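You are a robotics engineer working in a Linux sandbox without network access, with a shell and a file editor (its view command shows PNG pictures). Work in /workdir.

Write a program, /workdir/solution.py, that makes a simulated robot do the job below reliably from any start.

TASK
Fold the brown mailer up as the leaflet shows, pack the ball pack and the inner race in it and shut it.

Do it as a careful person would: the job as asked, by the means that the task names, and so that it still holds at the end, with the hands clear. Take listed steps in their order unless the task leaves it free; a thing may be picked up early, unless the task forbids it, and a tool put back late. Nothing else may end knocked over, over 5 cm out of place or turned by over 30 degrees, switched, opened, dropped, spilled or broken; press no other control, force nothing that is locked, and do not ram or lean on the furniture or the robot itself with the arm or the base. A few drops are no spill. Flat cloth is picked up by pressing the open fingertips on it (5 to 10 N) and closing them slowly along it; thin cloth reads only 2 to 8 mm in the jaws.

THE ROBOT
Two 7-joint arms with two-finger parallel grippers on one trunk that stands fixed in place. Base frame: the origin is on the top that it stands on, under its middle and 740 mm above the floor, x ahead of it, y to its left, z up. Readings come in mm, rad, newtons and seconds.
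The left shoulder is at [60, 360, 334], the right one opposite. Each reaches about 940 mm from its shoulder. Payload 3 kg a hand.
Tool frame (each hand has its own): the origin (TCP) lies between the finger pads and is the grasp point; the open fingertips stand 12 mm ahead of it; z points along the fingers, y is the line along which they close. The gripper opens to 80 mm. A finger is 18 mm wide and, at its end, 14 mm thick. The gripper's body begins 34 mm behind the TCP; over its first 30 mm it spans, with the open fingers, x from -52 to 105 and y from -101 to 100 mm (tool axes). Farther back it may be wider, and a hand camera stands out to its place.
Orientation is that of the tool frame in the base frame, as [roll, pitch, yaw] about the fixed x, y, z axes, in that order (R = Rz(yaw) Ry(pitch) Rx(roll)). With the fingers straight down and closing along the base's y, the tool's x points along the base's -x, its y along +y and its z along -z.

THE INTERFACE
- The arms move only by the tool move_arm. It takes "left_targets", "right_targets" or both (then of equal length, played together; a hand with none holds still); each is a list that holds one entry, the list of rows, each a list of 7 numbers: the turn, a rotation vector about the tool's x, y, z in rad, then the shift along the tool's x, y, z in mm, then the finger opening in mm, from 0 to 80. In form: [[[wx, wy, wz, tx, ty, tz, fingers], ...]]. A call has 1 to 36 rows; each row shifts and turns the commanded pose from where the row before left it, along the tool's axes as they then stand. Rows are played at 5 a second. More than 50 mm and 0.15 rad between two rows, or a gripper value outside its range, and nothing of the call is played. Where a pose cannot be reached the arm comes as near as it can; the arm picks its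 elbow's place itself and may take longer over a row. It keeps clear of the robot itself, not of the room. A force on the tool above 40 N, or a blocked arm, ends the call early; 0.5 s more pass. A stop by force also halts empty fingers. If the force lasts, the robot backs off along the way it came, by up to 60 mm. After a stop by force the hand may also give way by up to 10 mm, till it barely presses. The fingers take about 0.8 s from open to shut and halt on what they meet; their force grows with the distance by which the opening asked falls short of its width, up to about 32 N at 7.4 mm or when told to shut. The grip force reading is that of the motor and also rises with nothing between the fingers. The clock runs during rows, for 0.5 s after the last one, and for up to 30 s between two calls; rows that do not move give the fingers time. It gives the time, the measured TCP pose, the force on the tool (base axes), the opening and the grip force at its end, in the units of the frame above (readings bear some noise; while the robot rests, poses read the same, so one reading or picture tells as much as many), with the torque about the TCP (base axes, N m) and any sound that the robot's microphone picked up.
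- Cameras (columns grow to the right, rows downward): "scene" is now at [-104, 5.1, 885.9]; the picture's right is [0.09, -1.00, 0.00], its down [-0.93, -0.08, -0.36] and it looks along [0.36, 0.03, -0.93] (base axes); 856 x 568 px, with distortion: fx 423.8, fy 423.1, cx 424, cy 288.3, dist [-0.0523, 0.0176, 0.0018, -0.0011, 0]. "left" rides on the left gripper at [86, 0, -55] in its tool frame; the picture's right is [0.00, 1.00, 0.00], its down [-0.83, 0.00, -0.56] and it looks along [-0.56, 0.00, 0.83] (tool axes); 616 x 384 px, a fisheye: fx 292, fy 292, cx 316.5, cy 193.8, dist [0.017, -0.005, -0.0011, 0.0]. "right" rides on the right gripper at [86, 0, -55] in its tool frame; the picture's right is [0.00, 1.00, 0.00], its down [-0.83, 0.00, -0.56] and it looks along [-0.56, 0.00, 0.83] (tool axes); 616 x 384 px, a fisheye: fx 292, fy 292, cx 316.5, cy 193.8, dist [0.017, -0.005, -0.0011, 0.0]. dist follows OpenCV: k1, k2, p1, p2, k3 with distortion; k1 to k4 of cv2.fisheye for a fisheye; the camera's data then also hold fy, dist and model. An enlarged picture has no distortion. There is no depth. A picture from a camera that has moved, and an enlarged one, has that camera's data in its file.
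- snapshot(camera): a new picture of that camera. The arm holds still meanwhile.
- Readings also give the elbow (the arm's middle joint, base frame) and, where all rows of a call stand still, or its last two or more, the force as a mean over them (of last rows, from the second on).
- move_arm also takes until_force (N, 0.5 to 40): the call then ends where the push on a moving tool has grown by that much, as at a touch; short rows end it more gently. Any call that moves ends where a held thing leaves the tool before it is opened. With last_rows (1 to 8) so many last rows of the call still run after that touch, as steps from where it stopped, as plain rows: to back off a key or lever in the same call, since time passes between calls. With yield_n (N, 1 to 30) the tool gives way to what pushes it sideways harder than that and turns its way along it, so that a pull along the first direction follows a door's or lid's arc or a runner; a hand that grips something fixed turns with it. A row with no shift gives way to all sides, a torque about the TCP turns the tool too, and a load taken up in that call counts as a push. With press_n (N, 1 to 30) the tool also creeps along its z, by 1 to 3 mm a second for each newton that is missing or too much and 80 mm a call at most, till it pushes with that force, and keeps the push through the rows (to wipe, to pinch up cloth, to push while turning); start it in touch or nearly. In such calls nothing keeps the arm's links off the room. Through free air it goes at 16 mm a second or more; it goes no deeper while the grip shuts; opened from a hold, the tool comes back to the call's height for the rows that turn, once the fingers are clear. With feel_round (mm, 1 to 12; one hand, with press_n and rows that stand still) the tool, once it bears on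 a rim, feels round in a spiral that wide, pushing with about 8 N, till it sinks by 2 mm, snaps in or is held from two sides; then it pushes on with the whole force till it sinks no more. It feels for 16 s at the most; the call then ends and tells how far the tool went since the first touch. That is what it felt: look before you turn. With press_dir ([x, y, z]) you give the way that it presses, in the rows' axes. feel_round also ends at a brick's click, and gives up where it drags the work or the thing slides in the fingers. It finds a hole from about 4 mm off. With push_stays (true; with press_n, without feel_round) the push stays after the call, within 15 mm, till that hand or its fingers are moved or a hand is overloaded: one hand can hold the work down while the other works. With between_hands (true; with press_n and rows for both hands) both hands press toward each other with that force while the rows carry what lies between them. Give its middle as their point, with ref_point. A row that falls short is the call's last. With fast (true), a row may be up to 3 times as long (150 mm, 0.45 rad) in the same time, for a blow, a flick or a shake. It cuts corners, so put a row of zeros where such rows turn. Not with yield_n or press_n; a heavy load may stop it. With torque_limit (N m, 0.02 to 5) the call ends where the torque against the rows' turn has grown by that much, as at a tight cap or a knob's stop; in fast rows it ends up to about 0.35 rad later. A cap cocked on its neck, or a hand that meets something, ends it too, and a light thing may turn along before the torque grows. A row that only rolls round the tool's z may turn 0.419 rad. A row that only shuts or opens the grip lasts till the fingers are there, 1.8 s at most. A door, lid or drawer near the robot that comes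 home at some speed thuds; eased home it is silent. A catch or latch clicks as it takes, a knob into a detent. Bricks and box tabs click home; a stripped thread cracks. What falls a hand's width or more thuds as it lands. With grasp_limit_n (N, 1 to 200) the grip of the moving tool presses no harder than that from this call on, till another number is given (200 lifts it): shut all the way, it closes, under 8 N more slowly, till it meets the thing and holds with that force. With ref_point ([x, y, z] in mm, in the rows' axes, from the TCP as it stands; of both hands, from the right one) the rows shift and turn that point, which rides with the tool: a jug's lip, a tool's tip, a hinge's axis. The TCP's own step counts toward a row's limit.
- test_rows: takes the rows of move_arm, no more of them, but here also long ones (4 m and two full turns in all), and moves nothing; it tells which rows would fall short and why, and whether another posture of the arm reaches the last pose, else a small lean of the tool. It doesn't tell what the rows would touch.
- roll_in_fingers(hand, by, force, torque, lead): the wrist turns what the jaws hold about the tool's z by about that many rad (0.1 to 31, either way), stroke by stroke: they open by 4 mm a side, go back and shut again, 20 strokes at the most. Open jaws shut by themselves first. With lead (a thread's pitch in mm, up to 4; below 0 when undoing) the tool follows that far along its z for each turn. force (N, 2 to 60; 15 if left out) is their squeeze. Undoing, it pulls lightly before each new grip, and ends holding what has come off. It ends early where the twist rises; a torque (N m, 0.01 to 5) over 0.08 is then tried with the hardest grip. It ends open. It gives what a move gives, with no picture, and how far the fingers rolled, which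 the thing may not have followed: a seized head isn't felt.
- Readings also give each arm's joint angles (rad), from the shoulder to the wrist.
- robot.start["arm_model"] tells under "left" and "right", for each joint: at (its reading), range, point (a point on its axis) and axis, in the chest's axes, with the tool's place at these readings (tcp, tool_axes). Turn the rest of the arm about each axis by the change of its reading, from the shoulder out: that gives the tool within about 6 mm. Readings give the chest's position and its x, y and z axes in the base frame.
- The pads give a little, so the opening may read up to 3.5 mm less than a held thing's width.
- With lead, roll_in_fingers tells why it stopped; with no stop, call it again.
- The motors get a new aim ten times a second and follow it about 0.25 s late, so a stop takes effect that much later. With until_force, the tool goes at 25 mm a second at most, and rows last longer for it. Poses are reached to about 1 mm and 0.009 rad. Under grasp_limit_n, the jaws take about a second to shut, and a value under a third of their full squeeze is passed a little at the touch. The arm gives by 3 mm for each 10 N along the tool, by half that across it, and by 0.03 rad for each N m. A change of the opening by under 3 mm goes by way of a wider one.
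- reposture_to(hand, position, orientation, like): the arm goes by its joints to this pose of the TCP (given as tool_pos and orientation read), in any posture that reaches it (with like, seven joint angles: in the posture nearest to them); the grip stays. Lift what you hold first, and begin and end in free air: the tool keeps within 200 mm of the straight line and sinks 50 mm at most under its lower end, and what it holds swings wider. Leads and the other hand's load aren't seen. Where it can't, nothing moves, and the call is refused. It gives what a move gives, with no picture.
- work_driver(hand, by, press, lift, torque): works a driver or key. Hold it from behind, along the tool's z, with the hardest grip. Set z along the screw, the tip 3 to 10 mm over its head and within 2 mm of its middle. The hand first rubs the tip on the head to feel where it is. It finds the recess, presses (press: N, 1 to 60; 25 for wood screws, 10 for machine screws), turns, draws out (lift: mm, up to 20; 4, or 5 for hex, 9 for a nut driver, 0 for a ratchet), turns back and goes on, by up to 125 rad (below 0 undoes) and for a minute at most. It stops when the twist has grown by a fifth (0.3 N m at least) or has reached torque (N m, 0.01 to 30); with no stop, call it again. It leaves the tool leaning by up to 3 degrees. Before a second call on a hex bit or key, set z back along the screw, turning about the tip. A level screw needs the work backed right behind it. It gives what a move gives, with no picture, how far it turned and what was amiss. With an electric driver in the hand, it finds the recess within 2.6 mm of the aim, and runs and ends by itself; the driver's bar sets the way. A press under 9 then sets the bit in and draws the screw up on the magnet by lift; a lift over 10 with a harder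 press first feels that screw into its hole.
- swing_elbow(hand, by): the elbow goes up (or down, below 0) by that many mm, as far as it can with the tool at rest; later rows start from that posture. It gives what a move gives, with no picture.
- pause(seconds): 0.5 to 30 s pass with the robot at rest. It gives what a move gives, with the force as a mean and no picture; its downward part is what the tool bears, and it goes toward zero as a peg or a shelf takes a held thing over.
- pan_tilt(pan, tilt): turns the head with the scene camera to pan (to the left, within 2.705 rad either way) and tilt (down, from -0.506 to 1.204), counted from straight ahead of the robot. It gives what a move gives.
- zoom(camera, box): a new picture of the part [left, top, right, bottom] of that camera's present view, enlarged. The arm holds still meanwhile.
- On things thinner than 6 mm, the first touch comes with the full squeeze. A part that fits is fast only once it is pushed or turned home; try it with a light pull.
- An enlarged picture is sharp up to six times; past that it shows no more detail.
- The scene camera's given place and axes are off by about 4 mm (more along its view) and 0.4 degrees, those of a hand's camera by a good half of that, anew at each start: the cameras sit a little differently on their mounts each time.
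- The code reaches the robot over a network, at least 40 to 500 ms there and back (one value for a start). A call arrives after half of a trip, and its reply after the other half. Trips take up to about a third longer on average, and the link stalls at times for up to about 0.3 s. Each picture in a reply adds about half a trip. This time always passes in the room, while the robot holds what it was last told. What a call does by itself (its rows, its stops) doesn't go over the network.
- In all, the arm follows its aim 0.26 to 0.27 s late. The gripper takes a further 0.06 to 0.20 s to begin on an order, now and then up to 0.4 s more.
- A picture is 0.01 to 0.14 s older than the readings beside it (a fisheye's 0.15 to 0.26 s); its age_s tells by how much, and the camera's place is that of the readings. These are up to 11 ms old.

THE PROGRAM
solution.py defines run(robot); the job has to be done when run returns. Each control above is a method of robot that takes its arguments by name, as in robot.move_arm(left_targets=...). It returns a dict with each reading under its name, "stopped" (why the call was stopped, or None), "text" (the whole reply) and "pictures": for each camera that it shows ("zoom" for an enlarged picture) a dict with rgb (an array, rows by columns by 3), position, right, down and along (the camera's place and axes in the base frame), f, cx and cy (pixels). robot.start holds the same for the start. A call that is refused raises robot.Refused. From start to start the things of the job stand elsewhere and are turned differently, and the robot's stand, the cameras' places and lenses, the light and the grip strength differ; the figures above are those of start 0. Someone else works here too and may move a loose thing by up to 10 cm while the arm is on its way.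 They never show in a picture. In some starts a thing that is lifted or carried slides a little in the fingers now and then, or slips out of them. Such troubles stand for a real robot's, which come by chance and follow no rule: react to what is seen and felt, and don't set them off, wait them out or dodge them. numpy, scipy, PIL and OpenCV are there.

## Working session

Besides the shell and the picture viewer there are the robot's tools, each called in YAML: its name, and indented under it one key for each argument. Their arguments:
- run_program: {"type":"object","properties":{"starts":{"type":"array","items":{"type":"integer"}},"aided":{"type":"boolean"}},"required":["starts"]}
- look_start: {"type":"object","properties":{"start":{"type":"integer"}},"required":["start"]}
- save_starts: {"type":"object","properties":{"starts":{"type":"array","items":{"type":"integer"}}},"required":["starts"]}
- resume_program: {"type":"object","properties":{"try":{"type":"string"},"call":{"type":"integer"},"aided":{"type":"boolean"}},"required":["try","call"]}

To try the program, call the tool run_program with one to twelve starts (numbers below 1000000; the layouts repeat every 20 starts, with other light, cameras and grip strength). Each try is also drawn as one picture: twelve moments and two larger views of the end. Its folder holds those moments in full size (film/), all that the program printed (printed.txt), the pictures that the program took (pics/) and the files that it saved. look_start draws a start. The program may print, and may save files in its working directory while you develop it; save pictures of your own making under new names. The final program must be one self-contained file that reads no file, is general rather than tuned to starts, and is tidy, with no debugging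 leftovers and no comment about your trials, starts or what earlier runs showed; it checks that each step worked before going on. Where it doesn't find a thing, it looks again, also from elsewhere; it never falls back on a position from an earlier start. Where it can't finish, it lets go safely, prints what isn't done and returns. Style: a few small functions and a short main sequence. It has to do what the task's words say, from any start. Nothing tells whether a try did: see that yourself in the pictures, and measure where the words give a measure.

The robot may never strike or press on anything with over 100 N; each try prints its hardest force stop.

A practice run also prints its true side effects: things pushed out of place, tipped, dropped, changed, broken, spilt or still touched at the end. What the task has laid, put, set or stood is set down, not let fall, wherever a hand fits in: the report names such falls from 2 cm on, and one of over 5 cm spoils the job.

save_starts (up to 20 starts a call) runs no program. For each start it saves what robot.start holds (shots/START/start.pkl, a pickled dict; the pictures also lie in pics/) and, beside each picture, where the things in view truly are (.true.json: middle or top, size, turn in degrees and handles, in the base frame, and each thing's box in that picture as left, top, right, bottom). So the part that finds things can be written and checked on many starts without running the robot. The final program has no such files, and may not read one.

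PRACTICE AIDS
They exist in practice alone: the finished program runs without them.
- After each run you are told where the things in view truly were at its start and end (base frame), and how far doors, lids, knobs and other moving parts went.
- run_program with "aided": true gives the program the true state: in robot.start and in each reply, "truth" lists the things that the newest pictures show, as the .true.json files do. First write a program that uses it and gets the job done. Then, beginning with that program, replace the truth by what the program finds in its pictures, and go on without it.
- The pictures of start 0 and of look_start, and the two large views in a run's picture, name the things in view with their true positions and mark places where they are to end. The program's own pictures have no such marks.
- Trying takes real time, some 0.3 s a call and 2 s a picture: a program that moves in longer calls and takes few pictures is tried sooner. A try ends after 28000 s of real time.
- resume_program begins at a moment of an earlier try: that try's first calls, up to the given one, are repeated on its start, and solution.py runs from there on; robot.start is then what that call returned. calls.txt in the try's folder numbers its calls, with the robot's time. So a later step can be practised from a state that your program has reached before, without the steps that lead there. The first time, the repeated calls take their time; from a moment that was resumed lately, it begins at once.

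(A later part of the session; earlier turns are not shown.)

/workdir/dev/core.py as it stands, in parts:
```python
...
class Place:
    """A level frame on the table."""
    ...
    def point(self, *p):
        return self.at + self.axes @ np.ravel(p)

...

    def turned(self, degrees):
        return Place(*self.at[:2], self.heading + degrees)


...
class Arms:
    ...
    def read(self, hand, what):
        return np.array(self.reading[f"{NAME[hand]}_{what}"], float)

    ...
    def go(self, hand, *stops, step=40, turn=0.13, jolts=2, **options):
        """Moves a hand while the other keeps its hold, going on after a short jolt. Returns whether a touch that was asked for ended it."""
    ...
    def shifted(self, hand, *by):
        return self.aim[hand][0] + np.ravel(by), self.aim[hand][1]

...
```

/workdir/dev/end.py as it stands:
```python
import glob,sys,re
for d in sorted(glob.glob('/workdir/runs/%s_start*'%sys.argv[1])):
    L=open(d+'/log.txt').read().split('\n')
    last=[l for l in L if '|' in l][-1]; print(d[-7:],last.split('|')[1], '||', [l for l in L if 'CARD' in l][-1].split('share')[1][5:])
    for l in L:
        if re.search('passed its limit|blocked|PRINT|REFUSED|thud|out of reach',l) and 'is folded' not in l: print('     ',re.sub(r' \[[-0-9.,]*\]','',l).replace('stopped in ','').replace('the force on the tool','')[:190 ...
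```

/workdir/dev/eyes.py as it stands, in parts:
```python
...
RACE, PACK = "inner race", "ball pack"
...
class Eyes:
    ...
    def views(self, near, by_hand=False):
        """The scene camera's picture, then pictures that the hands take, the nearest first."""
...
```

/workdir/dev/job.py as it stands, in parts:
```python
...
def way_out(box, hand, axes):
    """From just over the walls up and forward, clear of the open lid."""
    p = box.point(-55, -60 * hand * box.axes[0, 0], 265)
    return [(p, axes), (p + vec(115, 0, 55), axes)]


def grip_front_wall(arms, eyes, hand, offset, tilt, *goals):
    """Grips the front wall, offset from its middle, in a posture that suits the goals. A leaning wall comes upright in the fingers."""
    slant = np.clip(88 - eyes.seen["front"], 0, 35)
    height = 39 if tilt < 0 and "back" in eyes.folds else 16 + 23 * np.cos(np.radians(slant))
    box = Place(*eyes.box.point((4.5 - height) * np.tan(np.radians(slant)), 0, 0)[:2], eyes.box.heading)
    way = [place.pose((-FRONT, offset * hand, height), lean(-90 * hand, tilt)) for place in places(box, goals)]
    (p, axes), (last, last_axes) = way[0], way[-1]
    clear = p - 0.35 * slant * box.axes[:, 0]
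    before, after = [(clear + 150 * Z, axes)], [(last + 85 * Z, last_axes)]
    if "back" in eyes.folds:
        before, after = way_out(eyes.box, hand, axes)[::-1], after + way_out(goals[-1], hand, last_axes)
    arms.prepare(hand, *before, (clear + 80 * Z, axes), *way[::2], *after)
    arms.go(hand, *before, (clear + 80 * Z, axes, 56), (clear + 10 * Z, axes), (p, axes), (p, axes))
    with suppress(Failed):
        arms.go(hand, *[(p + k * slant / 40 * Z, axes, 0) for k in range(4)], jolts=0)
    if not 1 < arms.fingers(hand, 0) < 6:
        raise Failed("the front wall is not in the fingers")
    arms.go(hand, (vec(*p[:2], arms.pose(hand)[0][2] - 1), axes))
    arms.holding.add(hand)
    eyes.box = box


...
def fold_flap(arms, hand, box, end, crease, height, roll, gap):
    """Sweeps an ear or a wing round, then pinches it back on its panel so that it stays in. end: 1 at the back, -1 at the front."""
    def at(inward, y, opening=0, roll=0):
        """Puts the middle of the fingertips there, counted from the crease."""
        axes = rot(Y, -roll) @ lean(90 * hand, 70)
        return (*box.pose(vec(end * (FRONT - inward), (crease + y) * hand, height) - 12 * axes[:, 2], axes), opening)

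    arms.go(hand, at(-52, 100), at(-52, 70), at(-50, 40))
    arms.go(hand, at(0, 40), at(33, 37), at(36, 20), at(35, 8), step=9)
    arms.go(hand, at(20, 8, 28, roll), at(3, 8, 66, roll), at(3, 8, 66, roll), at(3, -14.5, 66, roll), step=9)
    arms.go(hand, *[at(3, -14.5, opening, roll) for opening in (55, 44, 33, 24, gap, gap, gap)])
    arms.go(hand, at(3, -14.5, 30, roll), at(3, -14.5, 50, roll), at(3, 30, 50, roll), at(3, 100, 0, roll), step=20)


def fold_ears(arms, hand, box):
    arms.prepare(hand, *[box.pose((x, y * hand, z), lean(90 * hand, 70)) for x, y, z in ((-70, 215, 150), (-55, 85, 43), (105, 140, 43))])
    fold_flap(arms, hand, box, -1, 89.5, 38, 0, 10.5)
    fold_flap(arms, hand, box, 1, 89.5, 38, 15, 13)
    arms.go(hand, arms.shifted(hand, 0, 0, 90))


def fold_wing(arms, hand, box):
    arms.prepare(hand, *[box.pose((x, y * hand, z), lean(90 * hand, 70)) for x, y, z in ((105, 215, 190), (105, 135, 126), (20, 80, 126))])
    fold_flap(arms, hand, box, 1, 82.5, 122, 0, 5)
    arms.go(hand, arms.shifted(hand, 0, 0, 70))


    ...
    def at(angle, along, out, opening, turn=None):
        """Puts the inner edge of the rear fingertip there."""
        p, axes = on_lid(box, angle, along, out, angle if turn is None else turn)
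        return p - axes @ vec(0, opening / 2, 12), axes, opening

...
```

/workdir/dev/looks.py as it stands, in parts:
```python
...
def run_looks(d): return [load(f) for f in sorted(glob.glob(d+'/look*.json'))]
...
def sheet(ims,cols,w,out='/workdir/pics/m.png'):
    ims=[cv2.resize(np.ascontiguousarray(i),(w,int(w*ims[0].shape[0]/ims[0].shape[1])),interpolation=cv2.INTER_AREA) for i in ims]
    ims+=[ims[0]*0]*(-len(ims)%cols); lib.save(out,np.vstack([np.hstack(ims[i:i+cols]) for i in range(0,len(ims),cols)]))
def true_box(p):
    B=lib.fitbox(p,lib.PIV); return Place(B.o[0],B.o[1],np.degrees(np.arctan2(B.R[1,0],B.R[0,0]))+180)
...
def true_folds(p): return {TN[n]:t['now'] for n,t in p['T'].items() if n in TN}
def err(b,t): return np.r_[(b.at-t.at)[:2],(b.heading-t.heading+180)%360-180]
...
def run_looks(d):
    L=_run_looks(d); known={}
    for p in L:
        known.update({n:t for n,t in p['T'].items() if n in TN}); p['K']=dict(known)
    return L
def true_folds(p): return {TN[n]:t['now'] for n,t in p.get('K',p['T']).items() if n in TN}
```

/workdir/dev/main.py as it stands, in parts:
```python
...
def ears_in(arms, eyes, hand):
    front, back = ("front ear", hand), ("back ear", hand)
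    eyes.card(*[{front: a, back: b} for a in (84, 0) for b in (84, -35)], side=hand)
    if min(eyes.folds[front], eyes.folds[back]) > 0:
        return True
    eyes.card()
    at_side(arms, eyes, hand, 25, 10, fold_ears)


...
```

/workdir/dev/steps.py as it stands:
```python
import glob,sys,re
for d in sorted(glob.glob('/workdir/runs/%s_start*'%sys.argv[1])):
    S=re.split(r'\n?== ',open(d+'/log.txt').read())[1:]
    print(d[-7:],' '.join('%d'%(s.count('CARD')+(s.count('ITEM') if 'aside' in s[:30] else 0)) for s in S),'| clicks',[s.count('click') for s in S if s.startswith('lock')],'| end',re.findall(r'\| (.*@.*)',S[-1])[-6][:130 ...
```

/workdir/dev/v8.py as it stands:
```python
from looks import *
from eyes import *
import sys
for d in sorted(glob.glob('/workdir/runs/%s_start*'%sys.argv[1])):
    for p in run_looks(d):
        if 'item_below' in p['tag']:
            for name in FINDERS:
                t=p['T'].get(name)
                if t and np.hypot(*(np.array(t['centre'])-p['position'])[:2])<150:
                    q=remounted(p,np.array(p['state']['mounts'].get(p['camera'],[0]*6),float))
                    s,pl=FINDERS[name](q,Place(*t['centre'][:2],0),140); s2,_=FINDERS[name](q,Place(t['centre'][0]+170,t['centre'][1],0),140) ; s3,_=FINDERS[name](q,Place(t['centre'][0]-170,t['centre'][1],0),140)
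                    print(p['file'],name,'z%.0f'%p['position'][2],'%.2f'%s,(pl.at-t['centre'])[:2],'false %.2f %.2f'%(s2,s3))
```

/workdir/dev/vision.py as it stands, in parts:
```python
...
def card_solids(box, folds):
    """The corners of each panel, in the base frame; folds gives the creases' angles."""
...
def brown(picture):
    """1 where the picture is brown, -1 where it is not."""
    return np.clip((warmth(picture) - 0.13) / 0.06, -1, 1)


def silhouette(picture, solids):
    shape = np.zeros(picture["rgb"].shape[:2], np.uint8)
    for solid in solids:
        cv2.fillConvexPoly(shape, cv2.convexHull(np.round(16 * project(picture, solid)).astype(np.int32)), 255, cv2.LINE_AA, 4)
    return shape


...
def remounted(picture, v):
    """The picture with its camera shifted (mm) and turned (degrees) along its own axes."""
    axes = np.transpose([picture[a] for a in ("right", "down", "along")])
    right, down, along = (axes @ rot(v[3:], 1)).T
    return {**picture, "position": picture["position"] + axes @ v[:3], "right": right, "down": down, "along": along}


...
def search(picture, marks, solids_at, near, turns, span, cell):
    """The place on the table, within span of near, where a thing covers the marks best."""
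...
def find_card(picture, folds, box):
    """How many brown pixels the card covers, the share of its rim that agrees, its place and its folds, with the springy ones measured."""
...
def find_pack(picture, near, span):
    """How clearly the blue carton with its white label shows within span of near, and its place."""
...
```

```bash
cd /workdir/dev; python end.py 061 | cut -c1-230; python steps.py 061 | cut -c1-260; awk '/== raise the back wall/,/== fold the right ears/' ../runs/061_start79/log.txt | sed 's/ \[[-0-9.,]*\]//; s/  */ /g; s/the force on the tool//' | cut -c1-200
```

```text
start64   @278,22,2 y26 t0 ||  front91 back89 lbe84 rbe84 lfe84 rfe84 lou90 lto82 lin98 rou90 rto82 rin98 rwi93 lwi93 lid90 tuck88
start65   @274,28,2 y25 t0 ||  front91 back89 lbe84 rbe84 lfe84 rfe84 lou90 lto82 lin98 rou90 rto82 rin98 rwi93 lwi93 lid90 tuck88
      175 408 move grip_front_w:680 r p[222.9,-61.1,41.6] F[1,1,1]T0.16 g2.8  G44 row 4 (right hand):  passed its limit at 40 | rfe83 F89 rbe82 B88 lfe84 lbe87 @281,1,2 y269 t0
      217 517 move seat_side:811 l p[219.0,47.3,41.4] F[-3,3,4] g2.7  r p[338.0,-64.9,43.2] F[2,-2,2]T0.75 g9.0  G44 G44 row 4 (left hand):  passed its limit at 40  | ri112 ro90 rt68 rfe90 lfe90 r
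      224 533 move slide:691 l p[239.8,64.4,40.7] F[-1,0,1] g2.7  G44 row 10 (left hand):  passed its limit at 40 | lfe90 li99 lo90 F90 lt80 lbe90 B90 rfe90 ri90 rt90 @296,-1,2 y270 t0
      225 534 move slide:691 l p[240.1,64.4,40.6] F[-2,2,9]T0.32 g2.7  G44 row 1 (left hand):  passed its limit at 40  | lfe90 li99 lo90 F90 lt80 lbe90 B90 rfe90 ri90 rt90 @296,-1,2 y270 t0
start68   @307,26,2 y26 t0 ||  front91 back89 lbe84 rbe84 lfe84 rfe84 lou90 lto82 lin98 rou90 rto82 rin98 rwi93 lwi93 lid90 tuck88
start72   @304,31,2 y26 t0 ||  front91 back89 lbe84 rbe84 lfe84 rfe84 lou90 lto82 lin98 rou90 rto82 rin98 rwi93 lwi93 lid90 tuck88
start78   @308,27,2 y24 t0 ||  front90 back89 lbe84 rbe84 lfe84 rfe84 lou90 lto82 lin98 rou90 rto82 rin98 rwi93 lwi93 lid90 tuck88
        PRINT pack the inner race: the inner race is not under the hand
start79   @306,26,2 y25 t0 ||  front90 back89 lbe84 rbe84 lfe84 rfe84 lou90 lto82 lin98 rou90 rto82 rin98 rwi93 lwi93 lid90 tuck88
      96 231 move raise_back_w:731 l p[310.7,55.6,39.6] F[1,1,6] g0.0  r p[305.6,-148.9,15.6] F[1,1,0] g72.1  G24 row 26 (right hand):  passed its limit at 4 | B151 F53 rbe-42 lbe-42 @292,50,2 y27
        PRINT pack the ball pack: the ball pack is not under the hand
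start64 1 4 4 4 2 2 3 3 2 2 2 2 2 2 2 1 2 | clicks [2, 2] | end F83 T88 L91 rfe90 lfe90 lw95 rt81 rw89 lt83 ri98 li96 ro90 @280,17,2 y26 t0
start65 1 4 4 3 2 2 3 3 2 2 2 2 2 2 2 1 2 | clicks [2, 2] | end F84 T88 L91 lfe90 rfe90 lw95 rw95 lt81 rt89 li99 ri90 lo90 @276,20,2 y26 t0
start68 1 4 4 4 2 2 3 3 2 2 2 2 2 2 2 1 2 | clicks [2, 2] | end F84 T88 L91 rfe90 lfe90 rw90 rt83 lw89 lt83 ri96 li96 ro90 @312,18,2 y25 t0
start72 1 4 1 4 2 2 3 3 2 2 2 4 2 2 2 1 2 | clicks [2, 2] | end F83 T88 L91 rfe90 lfe90 rw94 rt82 lw94 lt83 ri98 li97 ro90 @307,23,2 y26 t0
start78 1 1 1 3 2 2 3 3 2 2 3 3 2 2 2 1 2 | clicks [2, 2] | end F83 T88 L91 lfe90 rfe90 lw95 lt82 rw91 rt82 li97 ri98 lo90 @310,19,2 y26 t0
start79 1 1 4 5 2 2 5 3 2 2 2 3 2 2 2 1 2 | clicks [2, 2] | end F89 T88 L91 lfe90 rfe90 lw93 lt82 rw89 rt81 li98 ri98 lo90 @308,23,2 y25 t0
== raise the back wall
79 0 zoom scene:530 look019 | @302,49,2 y271 t0
 CARD [300.8 48.2] 1.4 err [-1.2 -0.8 0.4] share 0.00 front49 back-1
80 173 repo hold_down:617 r p[276.8,57.2,144.4] F[0,0,1] g70.5 | F54 @302,49,2 y271 t0
81 174 move hold_down:618 r p[273.4,60.6,20.0] F[0,0,0] g60.1 | F54 @302,49,2 y271 t0
82 177 move hold_down:619 r p[275.6,58.1,15.5] F[0,0,0] g60.1 stopped in row 10 (right hand):  changed by as much as | F54 @302,49,2 y271 t0
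83 180 move hold_down:620 r p[275.9,58.9,15.1] F[-4,-3,13] g60.2 | F54 @302,49,2 y271 t0
84 182 repo raise_back_w:723 l p[543.3,212.1,133.3] F[0,1,0] g0.0 | F54 @302,49,2 y272 t0
85 184 move raise_back_w:724 l p[492.6,184.8,-26.7] F[0,-1,0] g0.0 r p[276.6,58.9,15.3] F[-4,-1,13] g60.2 G23 | F54 @302,49,2 y272 t0
86 192 move raise_back_w:725 l p[488.6,178.8,59.8] F[0,0,0] g0.0 r p[277.4,58.9,15.2] F[-1,-2,13]T0.16 g60.2 G23 | F54 B32 @303,49,2 y271 t0
87 193 move lift_off:625 r p[276.0,58.3,123.7] F[0,0,1] g60.0 | F54 B32 @303,49,2 y271 t0
88 196 repo hold_down:617 r p[305.2,-150.0,144.7] F[0,0,0] g60.0 | B32 @303,49,2 y271 t0
89 198 move hold_down:618 r p[307.1,-151.1,18.3] F[0,1,0] g72.2 | B32 @303,49,2 y271 t0
90 200 move hold_down:619 r p[305.9,-149.2,15.5] F[1,0,1] g72.2 stopped in row 8 (right hand):  changed by as much as | B32 @303,49,2 y271 t0
91 203 move hold_down:620 r p[306.0,-149.2,15.1] F[-3,-2,24] g72.0 | B32 @303,49,2 y271 t0
92 211 move raise_back_w:728 l p[325.1,69.3,65.8] F[1,0,2] g0.0 r p[306.2,-149.1,15.1] F[-2,-1,24]T0.16 g72.0 G24 | B131 F54 @303,49,2 y271 t0
93 212 move raise_back_w:728 l p[338.8,55.6,54.1] F[0,1,2] g0.0 r p[306.2,-149.1,15.1] F[-1,-4,25]T0.16 g72.0 G23 | B129 F54 @303,49,2 y271 t0
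94 220 move raise_back_w:731 l p[312.4,55.8,37.4] F[9,-4,20] g0.0 r p[305.7,-149.0,15.1] F[-3,-2,24]T0.58 g72.0 G23 | B154 F54 rbe-46 lbe-46 @297,49,2 y273 t0
95 225 move raise_back_w:732 l p[337.2,56.0,53.7] F[1,0,0] g0.0 r p[305.8,-149.0,15.1] F[-2,-3,24]T0.52 g72.1 G24 | B126 rbe-25 lbe-25 F54 @297,49,2 y273 t0
96 231 move raise_back_w:731 l p[310.7,55.6,39.6] F[1,1,6] g0.0 r p[305.6,-148.9,15.6] F[1,1,0] g72.1 G24 stopped in row 26 (right hand):  passed its limit at 4 | B151 F53 rbe-42 lbe-42 @292,50,2 y274
97 236 move raise_back_w:731 l p[306.9,55.4,31.9] F[4,-10,25]T0.29 g0.0 r p[305.7,-148.8,15.1] F[-6,-5,28]T0.47 g72.1 G23 | B160 F51 lbe-70 rbe-72 @292,50,2 y274 t0
98 241 move raise_back_w:732 l p[336.2,56.5,51.6] F[1,0,0] g0.0 r p[306.2,-148.4,15.1] F[-4,-4,29]T0.38 g72.1 G24 | B124 rbe-37 lbe-37 F51 @293,50,2 y274 t0
99 248 move raise_back_w:733 l p[415.4,175.2,117.7] F[2,0,1] g0.0 r p[306.3,-148.3,15.1] F[-4,-3,28]T0.31 g72.1 G24 | lbe-37 rbe-37 B96 @293,50,2 y274 t0
100 249 move raise_back_w:734 l p[474.1,192.2,226.2] F[1,1,0] g0.0 r p[306.3,-148.3,15.1] F[-4,-3,28]T0.32 g72.1 G24 | rbe-37 B96 F51 lbe-37 @293,50,2 y274 t0
101 251 move lift_off:625 r p[307.1,-150.2,120.8] F[0,0,-1] g72.1 | rbe-37 B96 lbe-37 F51 @294,50,2 y274 t0
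102 253 repo raise_back_w:736 l p[539.8,385.2,489.6] F[0,1,0] g0.0 | rbe-37 B96 F51 lbe-37 @294,50,2 y274 t0
103 257 repo raise_back_w:736 r p[540.1,-385.2,489.9] F[0,0,0] g72.1 | @294,50,2 y274 t0
104 0 zoom scene:530 look020 | @294,50,2 y274 t0
 CARD [293. 49.1] 3.7 err [-1. -0.9 -0.3] share 0.00 front48 back97 lbe-35 rbe-35
== fold the left ears in
105 261 repo from_above:539 l p[386.7,309.3,245.0] F[0,-1,1] g0.0 | lbe-37 B96 F51 rbe-37 @294,50,2 y274 t0
107 0 snap from_hand:535 look021 | lbe-37 B96 F51 rbe-37 @294,50,2 y274 t0
108 264 repo views:548 l p[540.3,385.1,490.1] F[0,0,0] g0.0 | @294,50,2 y274 t0
 CARD [297.1 47.7] 3.9 err [ 3.1 -2.3 -0.1] share 0.00 front53 back89 lbe-35 rbe-35
109 0 zoom scene:530 look022 | @294,50,2 y274 t0
 CARD [293.1 49.1] 3.7 err [-0.9 -0.9 -0.3] share 0.00 front48 back98 lbe-35 rbe-35
110 271 repo grip_front_w:677 r p[349.0,105.3,319.9] F[0,-1,0] g72.1 | B96 lbe-37 F51 rbe-37 @294,50,2 y274 t0
111 274 move grip_front_w:678 r p[217.5,19.0,35.7] F[0,-1,1] g55.9 | F51 B84 rbe-37 lbe-37 @306,39,2 y274 t0
112 276 move grip_front_w:680 r p[218.7,20.5,41.4] F[3,2,10]T0.21 g2.7 G31 | F89 B84 rbe-37 lbe-37 @275,38,2 y274 t0
113 278 move grip_front_w:681 r p[218.8,20.5,41.4] F[2,0,10]T0.24 g2.7 G31 | F89 B84 rbe-37 lbe-37 @275,38,2 y274 t0
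114 278 move grip_front_w:683 r p[218.8,20.2,41.4] F[-1,1,3]T0.17 g2.7 G31 | F89 B84 rbe-37 lbe-37 @275,38,2 y274 t0
115 281 move slide:691 r p[292.8,8.6,41.9] F[0,-1,0] g2.7 G31 | F89 B84 rbe-37 lbe-37 @350,-6,2 y242 t0
116 284 repo fold_ears:754 l p[390.3,227.8,150.4] F[0,0,1] g0.0 | F89 B84 rbe-37 @349,-6,2 y242 t0
117 285 move fold_flap:746 l p[323.5,176.3,39.7] F[0,0,0] g0.0 r p[292.5,8.8,42.0] F[0,0,1] g2.7 G24 G31 | F89 B84 rbe-37 @349,-6,2 y242 t0
118 289 move fold_flap:747 l p[382.9,110.8,42.3] F[0,0,0] g0.0 r p[292.3,8.8,42.1] F[-1,0,0] g2.7 G24 G31 | F89 lfe74 lbe-37 B85 rbe-37 @349,-6,2 y242 t0
119 291 move fold_flap:748 l p[343.2,106.5,43.1] F[2,1,0] g66.2 r p[292.5,8.6,42.0] F[-1,-1,1] g2.7 G31 | F89 lfe106 B85 lbe-37 rbe-37 @349,-6,2 y242 t0
120 294 move fold_flap:749 l p[344.2,106.6,42.6] F[3,0,0] g10.9 r p[291.7,8.8,42.1] F[-3,-1,0]T0.33 g2.7 G31 | F89 lfe140 B85 lbe-37 rbe-37 @349,-5,2 y243 t0
121 297 move fold_flap:750 l p[398.5,205.9,42.2] F[0,1,0] g0.1 r p[292.5,8.6,42.1] F[0,-1,0] g2.5 G22 G31 | F89 lfe74 B85 rbe-37 lbe-37 @349,-6,2 y242 t0
122 299 move fold_flap:746 l p[509.9,76.9,40.4] F[1,0,0] g0.1 r p[292.5,8.5,42.0] F[1,0,0] g2.5 G22 G31 | F89 lbe-37 lfe74 B85 rbe-37 @349,-6,2 y242 t0
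123 302 move fold_flap:747 l p[421.3,89.7,41.2] F[0,0,0] g0.1 r p[292.5,8.6,42.0] F[-1,0,1] g2.5 G22 G31 | F89 lfe74 lbe-37 B85 rbe-37 @349,-6,2 y242 t0
124 305 move fold_flap:748 l p[438.9,56.6,43.0] F[1,2,0] g66.1 r p[292.1,8.1,41.8] F[-1,-2,0]T0.28 g2.7 G31 | F89 lbe-109 lfe74 B82 @348,-8,2 y241 t0
125 308 move fold_flap:749 l p[439.1,56.0,43.2] F[2,1,3] g13.4 r p[291.5,8.5,41.8] F[-3,-1,1] g2.6 G2 G31 | F89 lbe-140 lfe73 B99 L-6 rbe-38 @348,-6,2 y242 t0
126 311 move fold_flap:750 l p[491.2,157.3,42.8] F[0,0,-1] g0.0 r p[292.6,8.5,41.9] F[0,-1,0] g2.6 G24 G31 | F89 B94 lfe73 lbe-74 rbe-38 @349,-6,2 y242 t0
127 312 move fold_ears:757 l p[492.9,156.7,134.2] F[0,0,0] g0.0 r p[292.6,8.5,41.9] F[0,0,0] g2.6 G24 G30 | F89 B94 lfe73 lbe-74 rbe-38 @349,-6,2 y242 t0
128 314 repo at_side:1036 l p[540.0,385.2,489.6] F[0,0,-1] g0.0 | F89 B94 lfe73 rbe-38 lbe-74 @349,-6,2 y242 t0
129 317 move slide:691 r p[279.7,-25.3,41.5] F[0,-1,2] g2.6 G31 | F89 B92 lfe73 rbe-38 lbe-74 @337,-12,2 y270 t0
130 319 move let_go:698 r p[280.4,-25.3,43.3] F[0,0,0] g70.1 | F54 lfe73 B91 rbe-38 lbe-74 @346,-11,2 y271 t0
131 322 move leave_at:704 r p[392.1,61.5,323.0] F[0,0,0] g70.1 | T11 lbe-74 B91 lfe73 F54 rbe-38 @346,-11,2 y271 t0
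132 325 repo leave_at:705 r p[539.5,-385.2,489.7] F[0,0,0] g70.1 | @346,-11,2 y271 t0
133 327 repo from_above:539 l p[386.4,309.9,244.3] F[0,0,0] g0.0 | lbe-74 lfe73 T11 B91 F54 @346,-11,2 y271 t0
135 0 snap from_hand:535 look023 | lbe-74 lfe73 T11 B91 F54 @346,-11,2 y271 t0
136 330 repo views:548 l p[540.2,385.1,490.4] F[0,0,-1] g0.0 | @346,-11,2 y271 t0
 CARD [349.8 -12.2] 0.9 err [ 3.8 -1.2 -0.1] share 0.00 front56 back91 lbe-35 rbe-35 lfe84
137 0 zoom scene:530 look024 | @346,-11,2 y271 t0
 CARD [345.3 -11.6] 0.6 err [-0.7 -0.6 -0.4] share 0.00 front47 back93 lbe-35 rbe-35 lfe84
138 337 repo grip_front_w:677 r p[404.6,48.3,319.9] F[1,0,0] g70.1 | T11 lbe-74 B91 lfe73 F54 rbe-38 @346,-11,2 y271 t0
139 341 move grip_front_w:678 r p[264.6,-35.8,32.3] F[-1,-1,-1] g55.9 | F54 lfe73 B91 rbe-38 lbe-74 @346,-11,2 y271 t0
140 343 move grip_front_w:680 r p[266.6,-36.7,37.0] F[0,0,1] g2.5 G31 | F89 B90 lfe73 rbe-37 lbe-73 @323,-12,2 y270 t1
141 344 move grip_front_w:681 r p[266.6,-36.7,37.0] F[0,-2,1] g2.6 G31 | F89 B90 lfe73 rbe-37 lbe-73 @323,-12,2 y270 t1
142 345 move grip_front_w:683 r p[266.8,-36.8,35.9] F[0,-1,1]T0.20 g2.6 G31 | F89 B90 lfe73 rbe-37 lbe-73 @323,-12,2 y270 t0
143 348 move slide:691 r p[289.6,8.7,37.8] F[0,0,1]T0.15 g2.7 G31 | F89 B90 lfe73 rbe-37 lbe-73 @351,3,3 y242 t1
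144 350 repo fold_ears:754 l p[390.4,227.2,150.3] F[1,0,1] g0.0 | F88 B90 lfe73 rbe-37 @351,3,3 y242 t1
145 352 move fold_flap:746 l p[322.3,178.5,43.0] F[0,-1,0] g0.0 r p[289.7,8.7,38.0] F[0,0,0] g2.8 G24 G32 | F89 lfe73 B90 rbe-37 @351,3,3 y242 t1
146 355 move fold_flap:747 l p[383.9,110.4,42.3] F[1,1,0] g0.0 r p[289.6,8.7,38.0] F[0,0,0] g2.8 G24 G31 | lfe85 F88 lbe-73 B90 @351,3,3 y242 t1
147 358 move fold_flap:748 l p[344.5,104.6,42.9] F[0,0,0] g66.4 r p[289.6,8.6,38.0] F[0,0,0] g2.8 G31 | lfe118 F89 B90 lbe-73 @351,3,3 y242 t1
148 361 move fold_flap:749 l p[345.0,105.3,43.0] F[2,1,0] g10.8 r p[289.4,8.6,37.9] F[-1,-1,1] g2.8 G31 | lfe156 F88 B90 lbe-73 @351,3,3 y242 t1
149 364 move fold_flap:750 l p[396.4,208.2,43.7] F[0,0,0] g0.3 r p[289.7,8.8,38.0] F[0,0,1] g2.8 G24 G31 | F88 lfe87 B90 rbe-37 @351,3,3 y242 t1
150 366 move fold_flap:746 l p[510.4,80.2,43.7] F[1,0,0] g0.3 r p[289.7,8.8,38.0] F[0,0,1] g2.8 G24 G31 | F88 lbe-73 B90 lfe87 @351,3,3 y242 t1
151 369 move fold_flap:747 l p[421.0,89.5,43.5] F[0,-1,0] g0.3 r p[289.7,8.7,38.1] F[0,-1,1] g2.8 G24 G32 | F88 lfe87 lbe-73 B90 @351,3,3 y242 t1
152 372 move fold_flap:748 l p[437.2,57.3,41.6] F[0,1,0] g65.3 r p[289.5,8.7,38.0] F[-1,-1,1]T0.15 g3.0 G31 | F88 lbe-126 lfe87 B90 @351,3,3 y241 t1
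153 375 move fold_flap:749 l p[440.1,57.3,42.7] F[6,0,2]T0.26 g16.1 r p[287.6,8.9,37.5] F[-6,0,-1]T0.21 g3.0 G12 G31 | lbe-140 F89 lw-3 lfe87 B100 L-7 rbe-37 @349,4,2 y242 t1
154 378 move fold_flap:750 l p[492.8,156.1,41.8] F[1,1,0] g0.0 r p[289.9,8.8,38.0] F[0,-1,1]T0.15 g2.7 G23 G31 | F89 lbe-79 B96 lfe87 rbe-37 @351,3,3 y242 t1
155 379 move fold_ears:757 l p[494.6,157.3,132.4] F[0,0,0] g0.0 r p[289.8,8.8,38.0] F[1,0,0] g2.7 G23 G31 | F89 B95 lfe87 lbe-79 rbe-37 @351,3,3 y242 t1
156 381 repo at_side:1036 l p[539.3,384.7,490.6] F[-1,0,0] g0.0 | F89 B95 lfe87 rbe-37 lbe-79 @351,3,3 y242 t1
157 384 move slide:691 r p[278.7,-25.6,37.4] F[1,0,1] g2.7 G31 | F89 B92 lfe87 rbe-37 lbe-79 @335,-1,2 y270 t1
158 386 move let_go:698 r p[278.8,-25.5,39.5] F[0,2,0] g69.7 | F54 lfe87 B91 rbe-37 lbe-79 @344,0,2 y271 t0
159 389 move leave_at:704 r p[392.7,58.6,320.5] F[0,0,0] g69.7 | T11 lbe-79 B91 lfe87 F54 rbe-37 @344,0,2 y271 t0
160 391 repo leave_at:705 r p[539.9,-386.8,490.8] F[0,0,0] g69.7 | @344,0,2 y271 t0
161 393 repo from_above:539 l p[386.9,309.9,245.1] F[0,0,0] g0.0 | lbe-79 T11 lfe87 B91 F54 @344,0,2 y271 t0
163 0 snap from_hand:535 look025 | lbe-79 T11 lfe87 B91 F54 @344,0,2 y271 t0
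164 396 repo views:548 l p[539.6,385.2,490.0] F[0,0,1] g0.0 | @344,0,2 y271 t0
 CARD [347.5 -0.7] 1.6 err [ 3.5 -0.7 0.6] share 0.00 front56 back90 lbe84 rbe-35 lfe84
== fold the right ears in
```

```bash
cd /workdir/dev; cat > bump.py <<'E'
import re,glob,sys
for d in sorted(sum([glob.glob('/workdir/runs/%s_start*'%r) for r in sys.argv[1:]],[])):
    L=open(d+'/log.txt').read().split('\n'); out=[]
    def st(l):
        m=re.search(r'@(-?\d+),(-?\d+),(-?\d+) y(\d+)',l); t=l.split('|')[-1]; g=lambda k:(re.search(r'\b'+k+r'(-?\d+)',t) or [0,'0'])[1]
        return [int(x) for x in m.groups()],g('B'),g('L'),g('T')
    for i,l in enumerate(L):
        if 'repo grip_front' in l and 'move grip_front' in L[i+1]:
            a,b=st(l),st(L[i+1]); dd=[y-x for x,y in zip(a[0],b[0])]
            out.append('B%s%s'%(a[1],'' if a[3]=='0' else 'T'+a[3])+('(%d,%d,%d°)'%(dd[0],dd[1],dd[3]) if max(map(abs,dd))>1 else ''))
    print(d[-11:],*out)
E
python bump.py 055 059 060 061; grep -h "== \|@" ../runs/061_start79/log.txt | awk '/== fold the right ears/,/== pack the inner/' | sed 's/ \[[-0-9.,]*\]//; s/  */ /g; s/the force on the tool//' | grep "right_back\|seat_side" | cut -c1-12,100-230 | head -12
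```

```text
055_start41 B0 B95 B88 B88 B88 B88 B88 B88 B88 B88 B88
055_start44 B0 B96 B88 B89 B89 B90 B91 B89
055_start45 B0 B95 B88 B88
055_start48 B0 B95 B88 B88 B88 B90 B88 B91 B89
055_start50 B0 B95 B88 B88 B87 B91 B89 B89
055_start52 B0 B95 B88 B88 B86 B89 B90 B89
055_start55 B0 B94 B88 B87 B88 B90 B91 B90 B90
055_start57 B0 B96 B89 B89 B90 B89 B90 B90 B89 B89 B89
059_start60 B0 B95 B89 B87 B86 B89 B90 B90
059_start61 B0 B94 B87 B88 B88 B87 B90 B89
059_start62 B0 B96 B90 B88 B87 B90 B90 B91
059_start63 B0 B95 B88 B88 B86 B90 B90 B90
059_start65 B0 B96 B88 B89 B88 B87 B89 B89 B90 B90
059_start66 B0 B95 B88 B89 B90 B91 B89 B89
059_start67 B0 B94 B88 B88 B86 B90 B90 B90
059_start69 B0 B95 B88 B88 B87 B91 B90 B90
059_start71 B0 B94 B88 B87 B88 B90 B90 B90
059_start77 B0 B94 B87 B88 B88 B86 B90 B90
060_start65 B0 B95 B86 B88 B89 B87 B87 B88 B89 B90 B90 B90 B90(1,-3,1°) B91 B91 B86 B90
060_start74 B0 B0 B96 B89 B90 B88 B87 B91 B90 B90
060_start76 B0 B0 B0 B0 B95 B88 B88 B88 B87 B87 B91 B88 B91 B91 B91 B90 B90 B90 B89
060_start84 B0 B0 B96 B90 B90 B87 B86 B86 B86 B91 B91 B90 B90 B90 B90 B91 B90 B91 B91 B91 B91(3,0,0°) B91 B91 B86 B90
061_start64 B0 B95 B88 B89 B88 B88 B89 B89
061_start65 B0 B96 B89 B89 B90 B90 B91 B90
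061_start68 B0 B95 B89 B88 B86 B90 B89 B89
061_start72 B0 B95 B88 B88 B88 B90 B90 B89 B90
061_start78 B0 B94 B88 B88 B86 B89 B89 B90
061_start79 B0 B96(12,-11,0°) B91T11 B91T11 B90T11 B89T11 B88T11 B90T11 B90T11
204 491 repo-79 @350,6,2 y242 t0
205 493 move16 g2.9 G24 G31 | lbe-136 rfe84 F90 B89 rbe79 lfe87 @350,5,2 y242 t0
206 498 move.36 g2.9 G24 G31 | lbe-128 rfe84 F90 rbe79 B92 lfe87 @350,5,2 y242 t0
207 499 move]T0.17 g3.0 G24 G31 | rfe84 F90 rbe79 B92 lfe87 lbe-82 @350,6,2 y242 t0
212 517 move6 g2.7 G31 | li54 lo89 lt98 lfe90 rfe84 F90 lbe-82 rbe79 B90 @351,6,2 y243 t0
213 519 move] g2.7 G15 G32 | li110 lo90 lt70 lfe90 rfe84 F90 lbe-82 rbe79 B89 @350,5,2 y243 t0
214 520 moveT0.16 g2.7 G30 G31 | li110 lo90 lt71 lfe90 rfe84 F90 lbe-82 rbe79 B89 @349,4,2 y242 t0
215 524 move10]T0.23 g2.8 G14 G31 heard: click, click | lo90 li99 lfe90 lt81 rfe84 F90 lbe-82 rbe79 B89 @350,4,2 y242 t0
216 525 move6]T0.37 g2.5 G31 G30 | lo90 li99 lfe90 lt82 rfe84 F90 lbe-82 rbe79 B89 @350,4,2 y242 t0
217 528 move9 g2.5 G31 | li98 lo90 lfe90 lt82 rfe84 F90 lbe-82 rbe79 B89 @351,5,2 y242 t0
218 530 moveg2.5 G31 | rfe84 F90 rbe79 B89 lfe90 li98 @351,5,2 y242 t0
232 564 repo lbe-82 rfe84 rbe79 @349,-2,2 y298 t1
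```

```bash
cd /workdir/dev; export OMP_NUM_THREADS=1; cat g15.py | head -40; (python g15.py 400 > /tmp/a400.txt 2>&1) & (python g15.py 350 > /tmp/a350.txt 2>&1); wait; cut -c1-200 /tmp/a350.txt | head -60
```

```text
"""dry run of all steps with made-up eyes"""
from main import *
import main, job, ghost, core, sys
from ghost import Ghost,Track
EDGE=float(sys.argv[1]); Track.quiet=len(sys.argv)<3
G=Ghost(); G.pan_tilt=lambda **k:0; ghost.EDGE=EDGE
class E(Eyes):
    n={}
    def scene(s): pass
    def from_hand(s,h): pass
    def survey(s):
        for w in ((320, -200, 340), (300, 70, 340), (320, 0, 360, 180)): s.from_above(RIGHT,*w)
        s.arms.rest(RIGHT); s.arms.edge=EDGE; s.box=Place(EDGE-62,0,183); list(s.views(s.box.at))
        s.items={RACE:Place(224,-289,0),PACK:Place(225,319,93)}
    def card(s,*ch,side=0):
        G.thick=3
        if ch:
            key=str(ch); s.n[key]=s.n.get(key,0)+1; s.folds={**s.folds,**ch[(0 if s.n[key]==1 else -1) if not side else (-1 if s.n[key]==1 else 0)]}
            if len(ch)==4 and not side and s.n[key]>1: s.arms.clicks=2
        s.seen=dict(s.folds); return s.box
    def item(s,n): return s.items[n]
    def item_below(s,h,n): G.thick=40; return s.items[n]
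main.Eyes=E
mv=G.move_arm
def move(**k):
    if k.get('until_force')==8: k.pop('until_force')
    return mv(**k)
G.move_arm=move
cg=main.choose_grip
def cg2(a,n,i): r=cg(a,n,i); print(n,i.at.round(),np.round(r)); return r
main.choose_grip=cg2
run(G); print(G.T.worst)
inner race [ 224. -289.    0.] [23. 40.]
ball pack [225. 319.   0.] [ 1. 40.]
inner race [ 313. -345.    0.] [ 3. 25.]
ball pack [313. 345.   0.] [-3. 25.]
The mailer is folded, packed and shut.
{'l stops': (5, 'carry:285'), 'r mast': (2, 'slide:102'), 'l cell': (13, 'raise_back:135'), 'r stops': (3, 'carry:285')}
```

```bash
cd /workdir/dev; export OMP_NUM_THREADS=1; python - <<'E'
def sub(f,a,b):
    s=open(f).read(); assert s.count(a)==1,(f,a,s.count(a)); open(f,'w').write(s.replace(a,b))
sub('core.py','''    def turned(self, degrees):
''','''    def shifted(self, x):
        return Place(*self.point(x, 0, 0)[:2], self.heading)

    def turned(self, degrees):
''')
sub('job.py','''    box = Place(*eyes.box.point((4.5 - height) * np.tan(np.radians(slant)), 0, 0)[:2], eyes.box.heading)
''','''    box = eyes.box.shifted((4.5 - height) * np.tan(np.radians(slant)))
''')
sub('job.py','''        before, after = way_out(eyes.box, hand, axes)[::-1], after + way_out(goals[-1], hand, last_axes)
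''','''        overhang = 4 * np.clip(eyes.seen["back"] - 89, 0, 10)  # of the lid's top
        before, after = way_out(eyes.box.shifted(-overhang), hand, axes)[::-1], after + way_out(goals[-1], hand, last_axes)
''')
sub('job.py','''    arms.go(hand, at(-52, 100), at(-52, 70), at(-50, 40))
    arms.go(hand, at(0, 40),''','''    arms.go(hand, at(-56, 100), at(-60, 70), at(-60, 20))
    arms.go(hand, at(-35, 25), at(0, 40),''')
sub('job.py','''((-70, 215, 150), (-55, 85, 43), (105, 140, 43))''','''((-70, 215, 150), (-55, 85, 43), (115, 120, 43))''')
sub('job.py','''(105, 135, 126), (20, 80, 126))''','''(115, 115, 126), (20, 80, 126))''')
sub('main.py','for b in (84, -35)]','for b in (84, -35, -75)]')
s=open('g15.py').read().replace("s.seen=dict(s.folds); return","s.seen=dict(s.folds); s.seen.update({'back':99} if s.folds.get('back')==90 and ('front ear',1) not in [k for k,v in s.folds.items() if v>0] else {}); return").replace("(-1 if s.n[key]==1 else 0)","(-2 if s.n[key]==1 else 0)"); open('g15.py','w').write(s)
E
(python g15.py 400 > /tmp/b400.txt 2>&1) & (python g15.py 350 > /tmp/b350.txt 2>&1); wait; tail -n 2 /tmp/a400.txt /tmp/b400.txt /tmp/b350.txt | cut -c1-300
cat > v15.py <<'E'
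from looks import *
from eyes import *
import sys
for d in sorted(glob.glob('/workdir/runs/%s_start*'%sys.argv[1]))[int(sys.argv[2])::2]:
    out=[]
    for p in run_looks(d):
        if 'ears_in' in p['tag'] and p['camera']!='scene':
            hand=1 if p['camera']=='left' else -1
            q=remounted(p,np.array(p['state']['mounts'].get(p['camera'],[0]*6),float)); folds=eval(p['state']['folds']); box=Place(*p['state']['box'])
            f=[find_card(q,{**folds,('front ear',hand):a,('back ear',hand):b},box)[:2] for a in (84,0) for b in (84,-35,-75)]
            tf=true_folds(p)
            top=max(x[0] for x in f); out.append('%s(%.0f,%.0f) %s %.2f'%(p['camera'][0],tf['front ear',hand],tf['back ear',hand],[int(x[0]-top) for x in f],max(f)[1]))
    print(d[-7:],'\n        '.join(out),flush=True)
E
(python v15.py 061 0) & (python v15.py 061 1); wait
```

```text
==> /tmp/a400.txt <==
The mailer is folded, packed and shut.
{'l stops': (11, 'carry:276'), 'r stops': (7, 'hold_down:28')}

==> /tmp/b400.txt <==
The mailer is folded, packed and shut.
{'l stops': (11, 'carry:277'), 'r stops': (7, 'hold_down:28')}

==> /tmp/b350.txt <==
The mailer is folded, packed and shut.
{'l stops': (5, 'carry:286'), 'r mast': (2, 'slide:103'), 'l cell': (13, 'raise_back:136'), 'r stops': (3, 'carry:286')}
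start64 l(0,-35) [-1601, -1703, -2557, 0, -134, -990] 0.77
        l(84,85) [0, -920, -1241, -1175, -2061, -2387] 0.97
        r(0,-35) [-1945, -1232, -2224, -716, 0, -975] 0.96
        r(83,80) [0, -877, -1248, -1164, -2064, -2419] 0.91
start65 l(0,-36) [-1604, -1709, -2589, 0, -129, -984] 0.77
        l(85,87) [0, -883, -1238, -1217, -2084, -2432] 0.93
        r(0,-36) [-1936, -1235, -2159, -713, 0, -924] 0.96
        r(83,83) [0, -863, -1248, -1123, -2020, -2407] 0.93
start68 l(0,-36) [-3244, -3074, -4071, -312, 0, -2642] 0.94
        l(85,81) [0, -975, -1156, -943, -2062, -2257] 0.88
        r(0,-36) [-1989, -1200, -2038, -788, 0, -844] 0.98
        r(82,85) [0, -1034, -1220, -1180, -2174, -2340] 0.95
start72 l(0,-34) [-1805, -1436, -4123, -1807, 0, -2717] 0.94
        l(85,85) [0, -1034, -1184, -1052, -2142, -2317] 0.91
        r(-0,-34) [-1990, -1206, -2051, -776, 0, -838] 0.98
        r(85,84) [0, -985, -1140, -1174, -2158, -2310] 0.97
start78 l(0,-35) [-1765, -20, -2589, -193, 0, -1020] 0.77
        l(85,82) [0, -1000, -1155, -1167, -2181, -2332] 0.98
        r(0,-34) [-1997, -1202, -2020, -784, 0, -806] 0.96
        r(85,81) [0, -1021, -1228, -1169, -2174, -2308] 0.93
start79 l(0,-37) [-1504, -1473, -2438, -40, 0, -954] 0.81
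        l(73,-74) [-840, -728, 0, -1890, -1712, -1043] 0.95
        l(87,-79) [-880, -937, 0, -1986, -1950, -1140] 0.93
        r(-0,-37) [-1988, -1214, -2053, -779, 0, -839] 0.96
        r(84,79) [0, -963, -1211, -1036, -2009, -2266] 0.86
```

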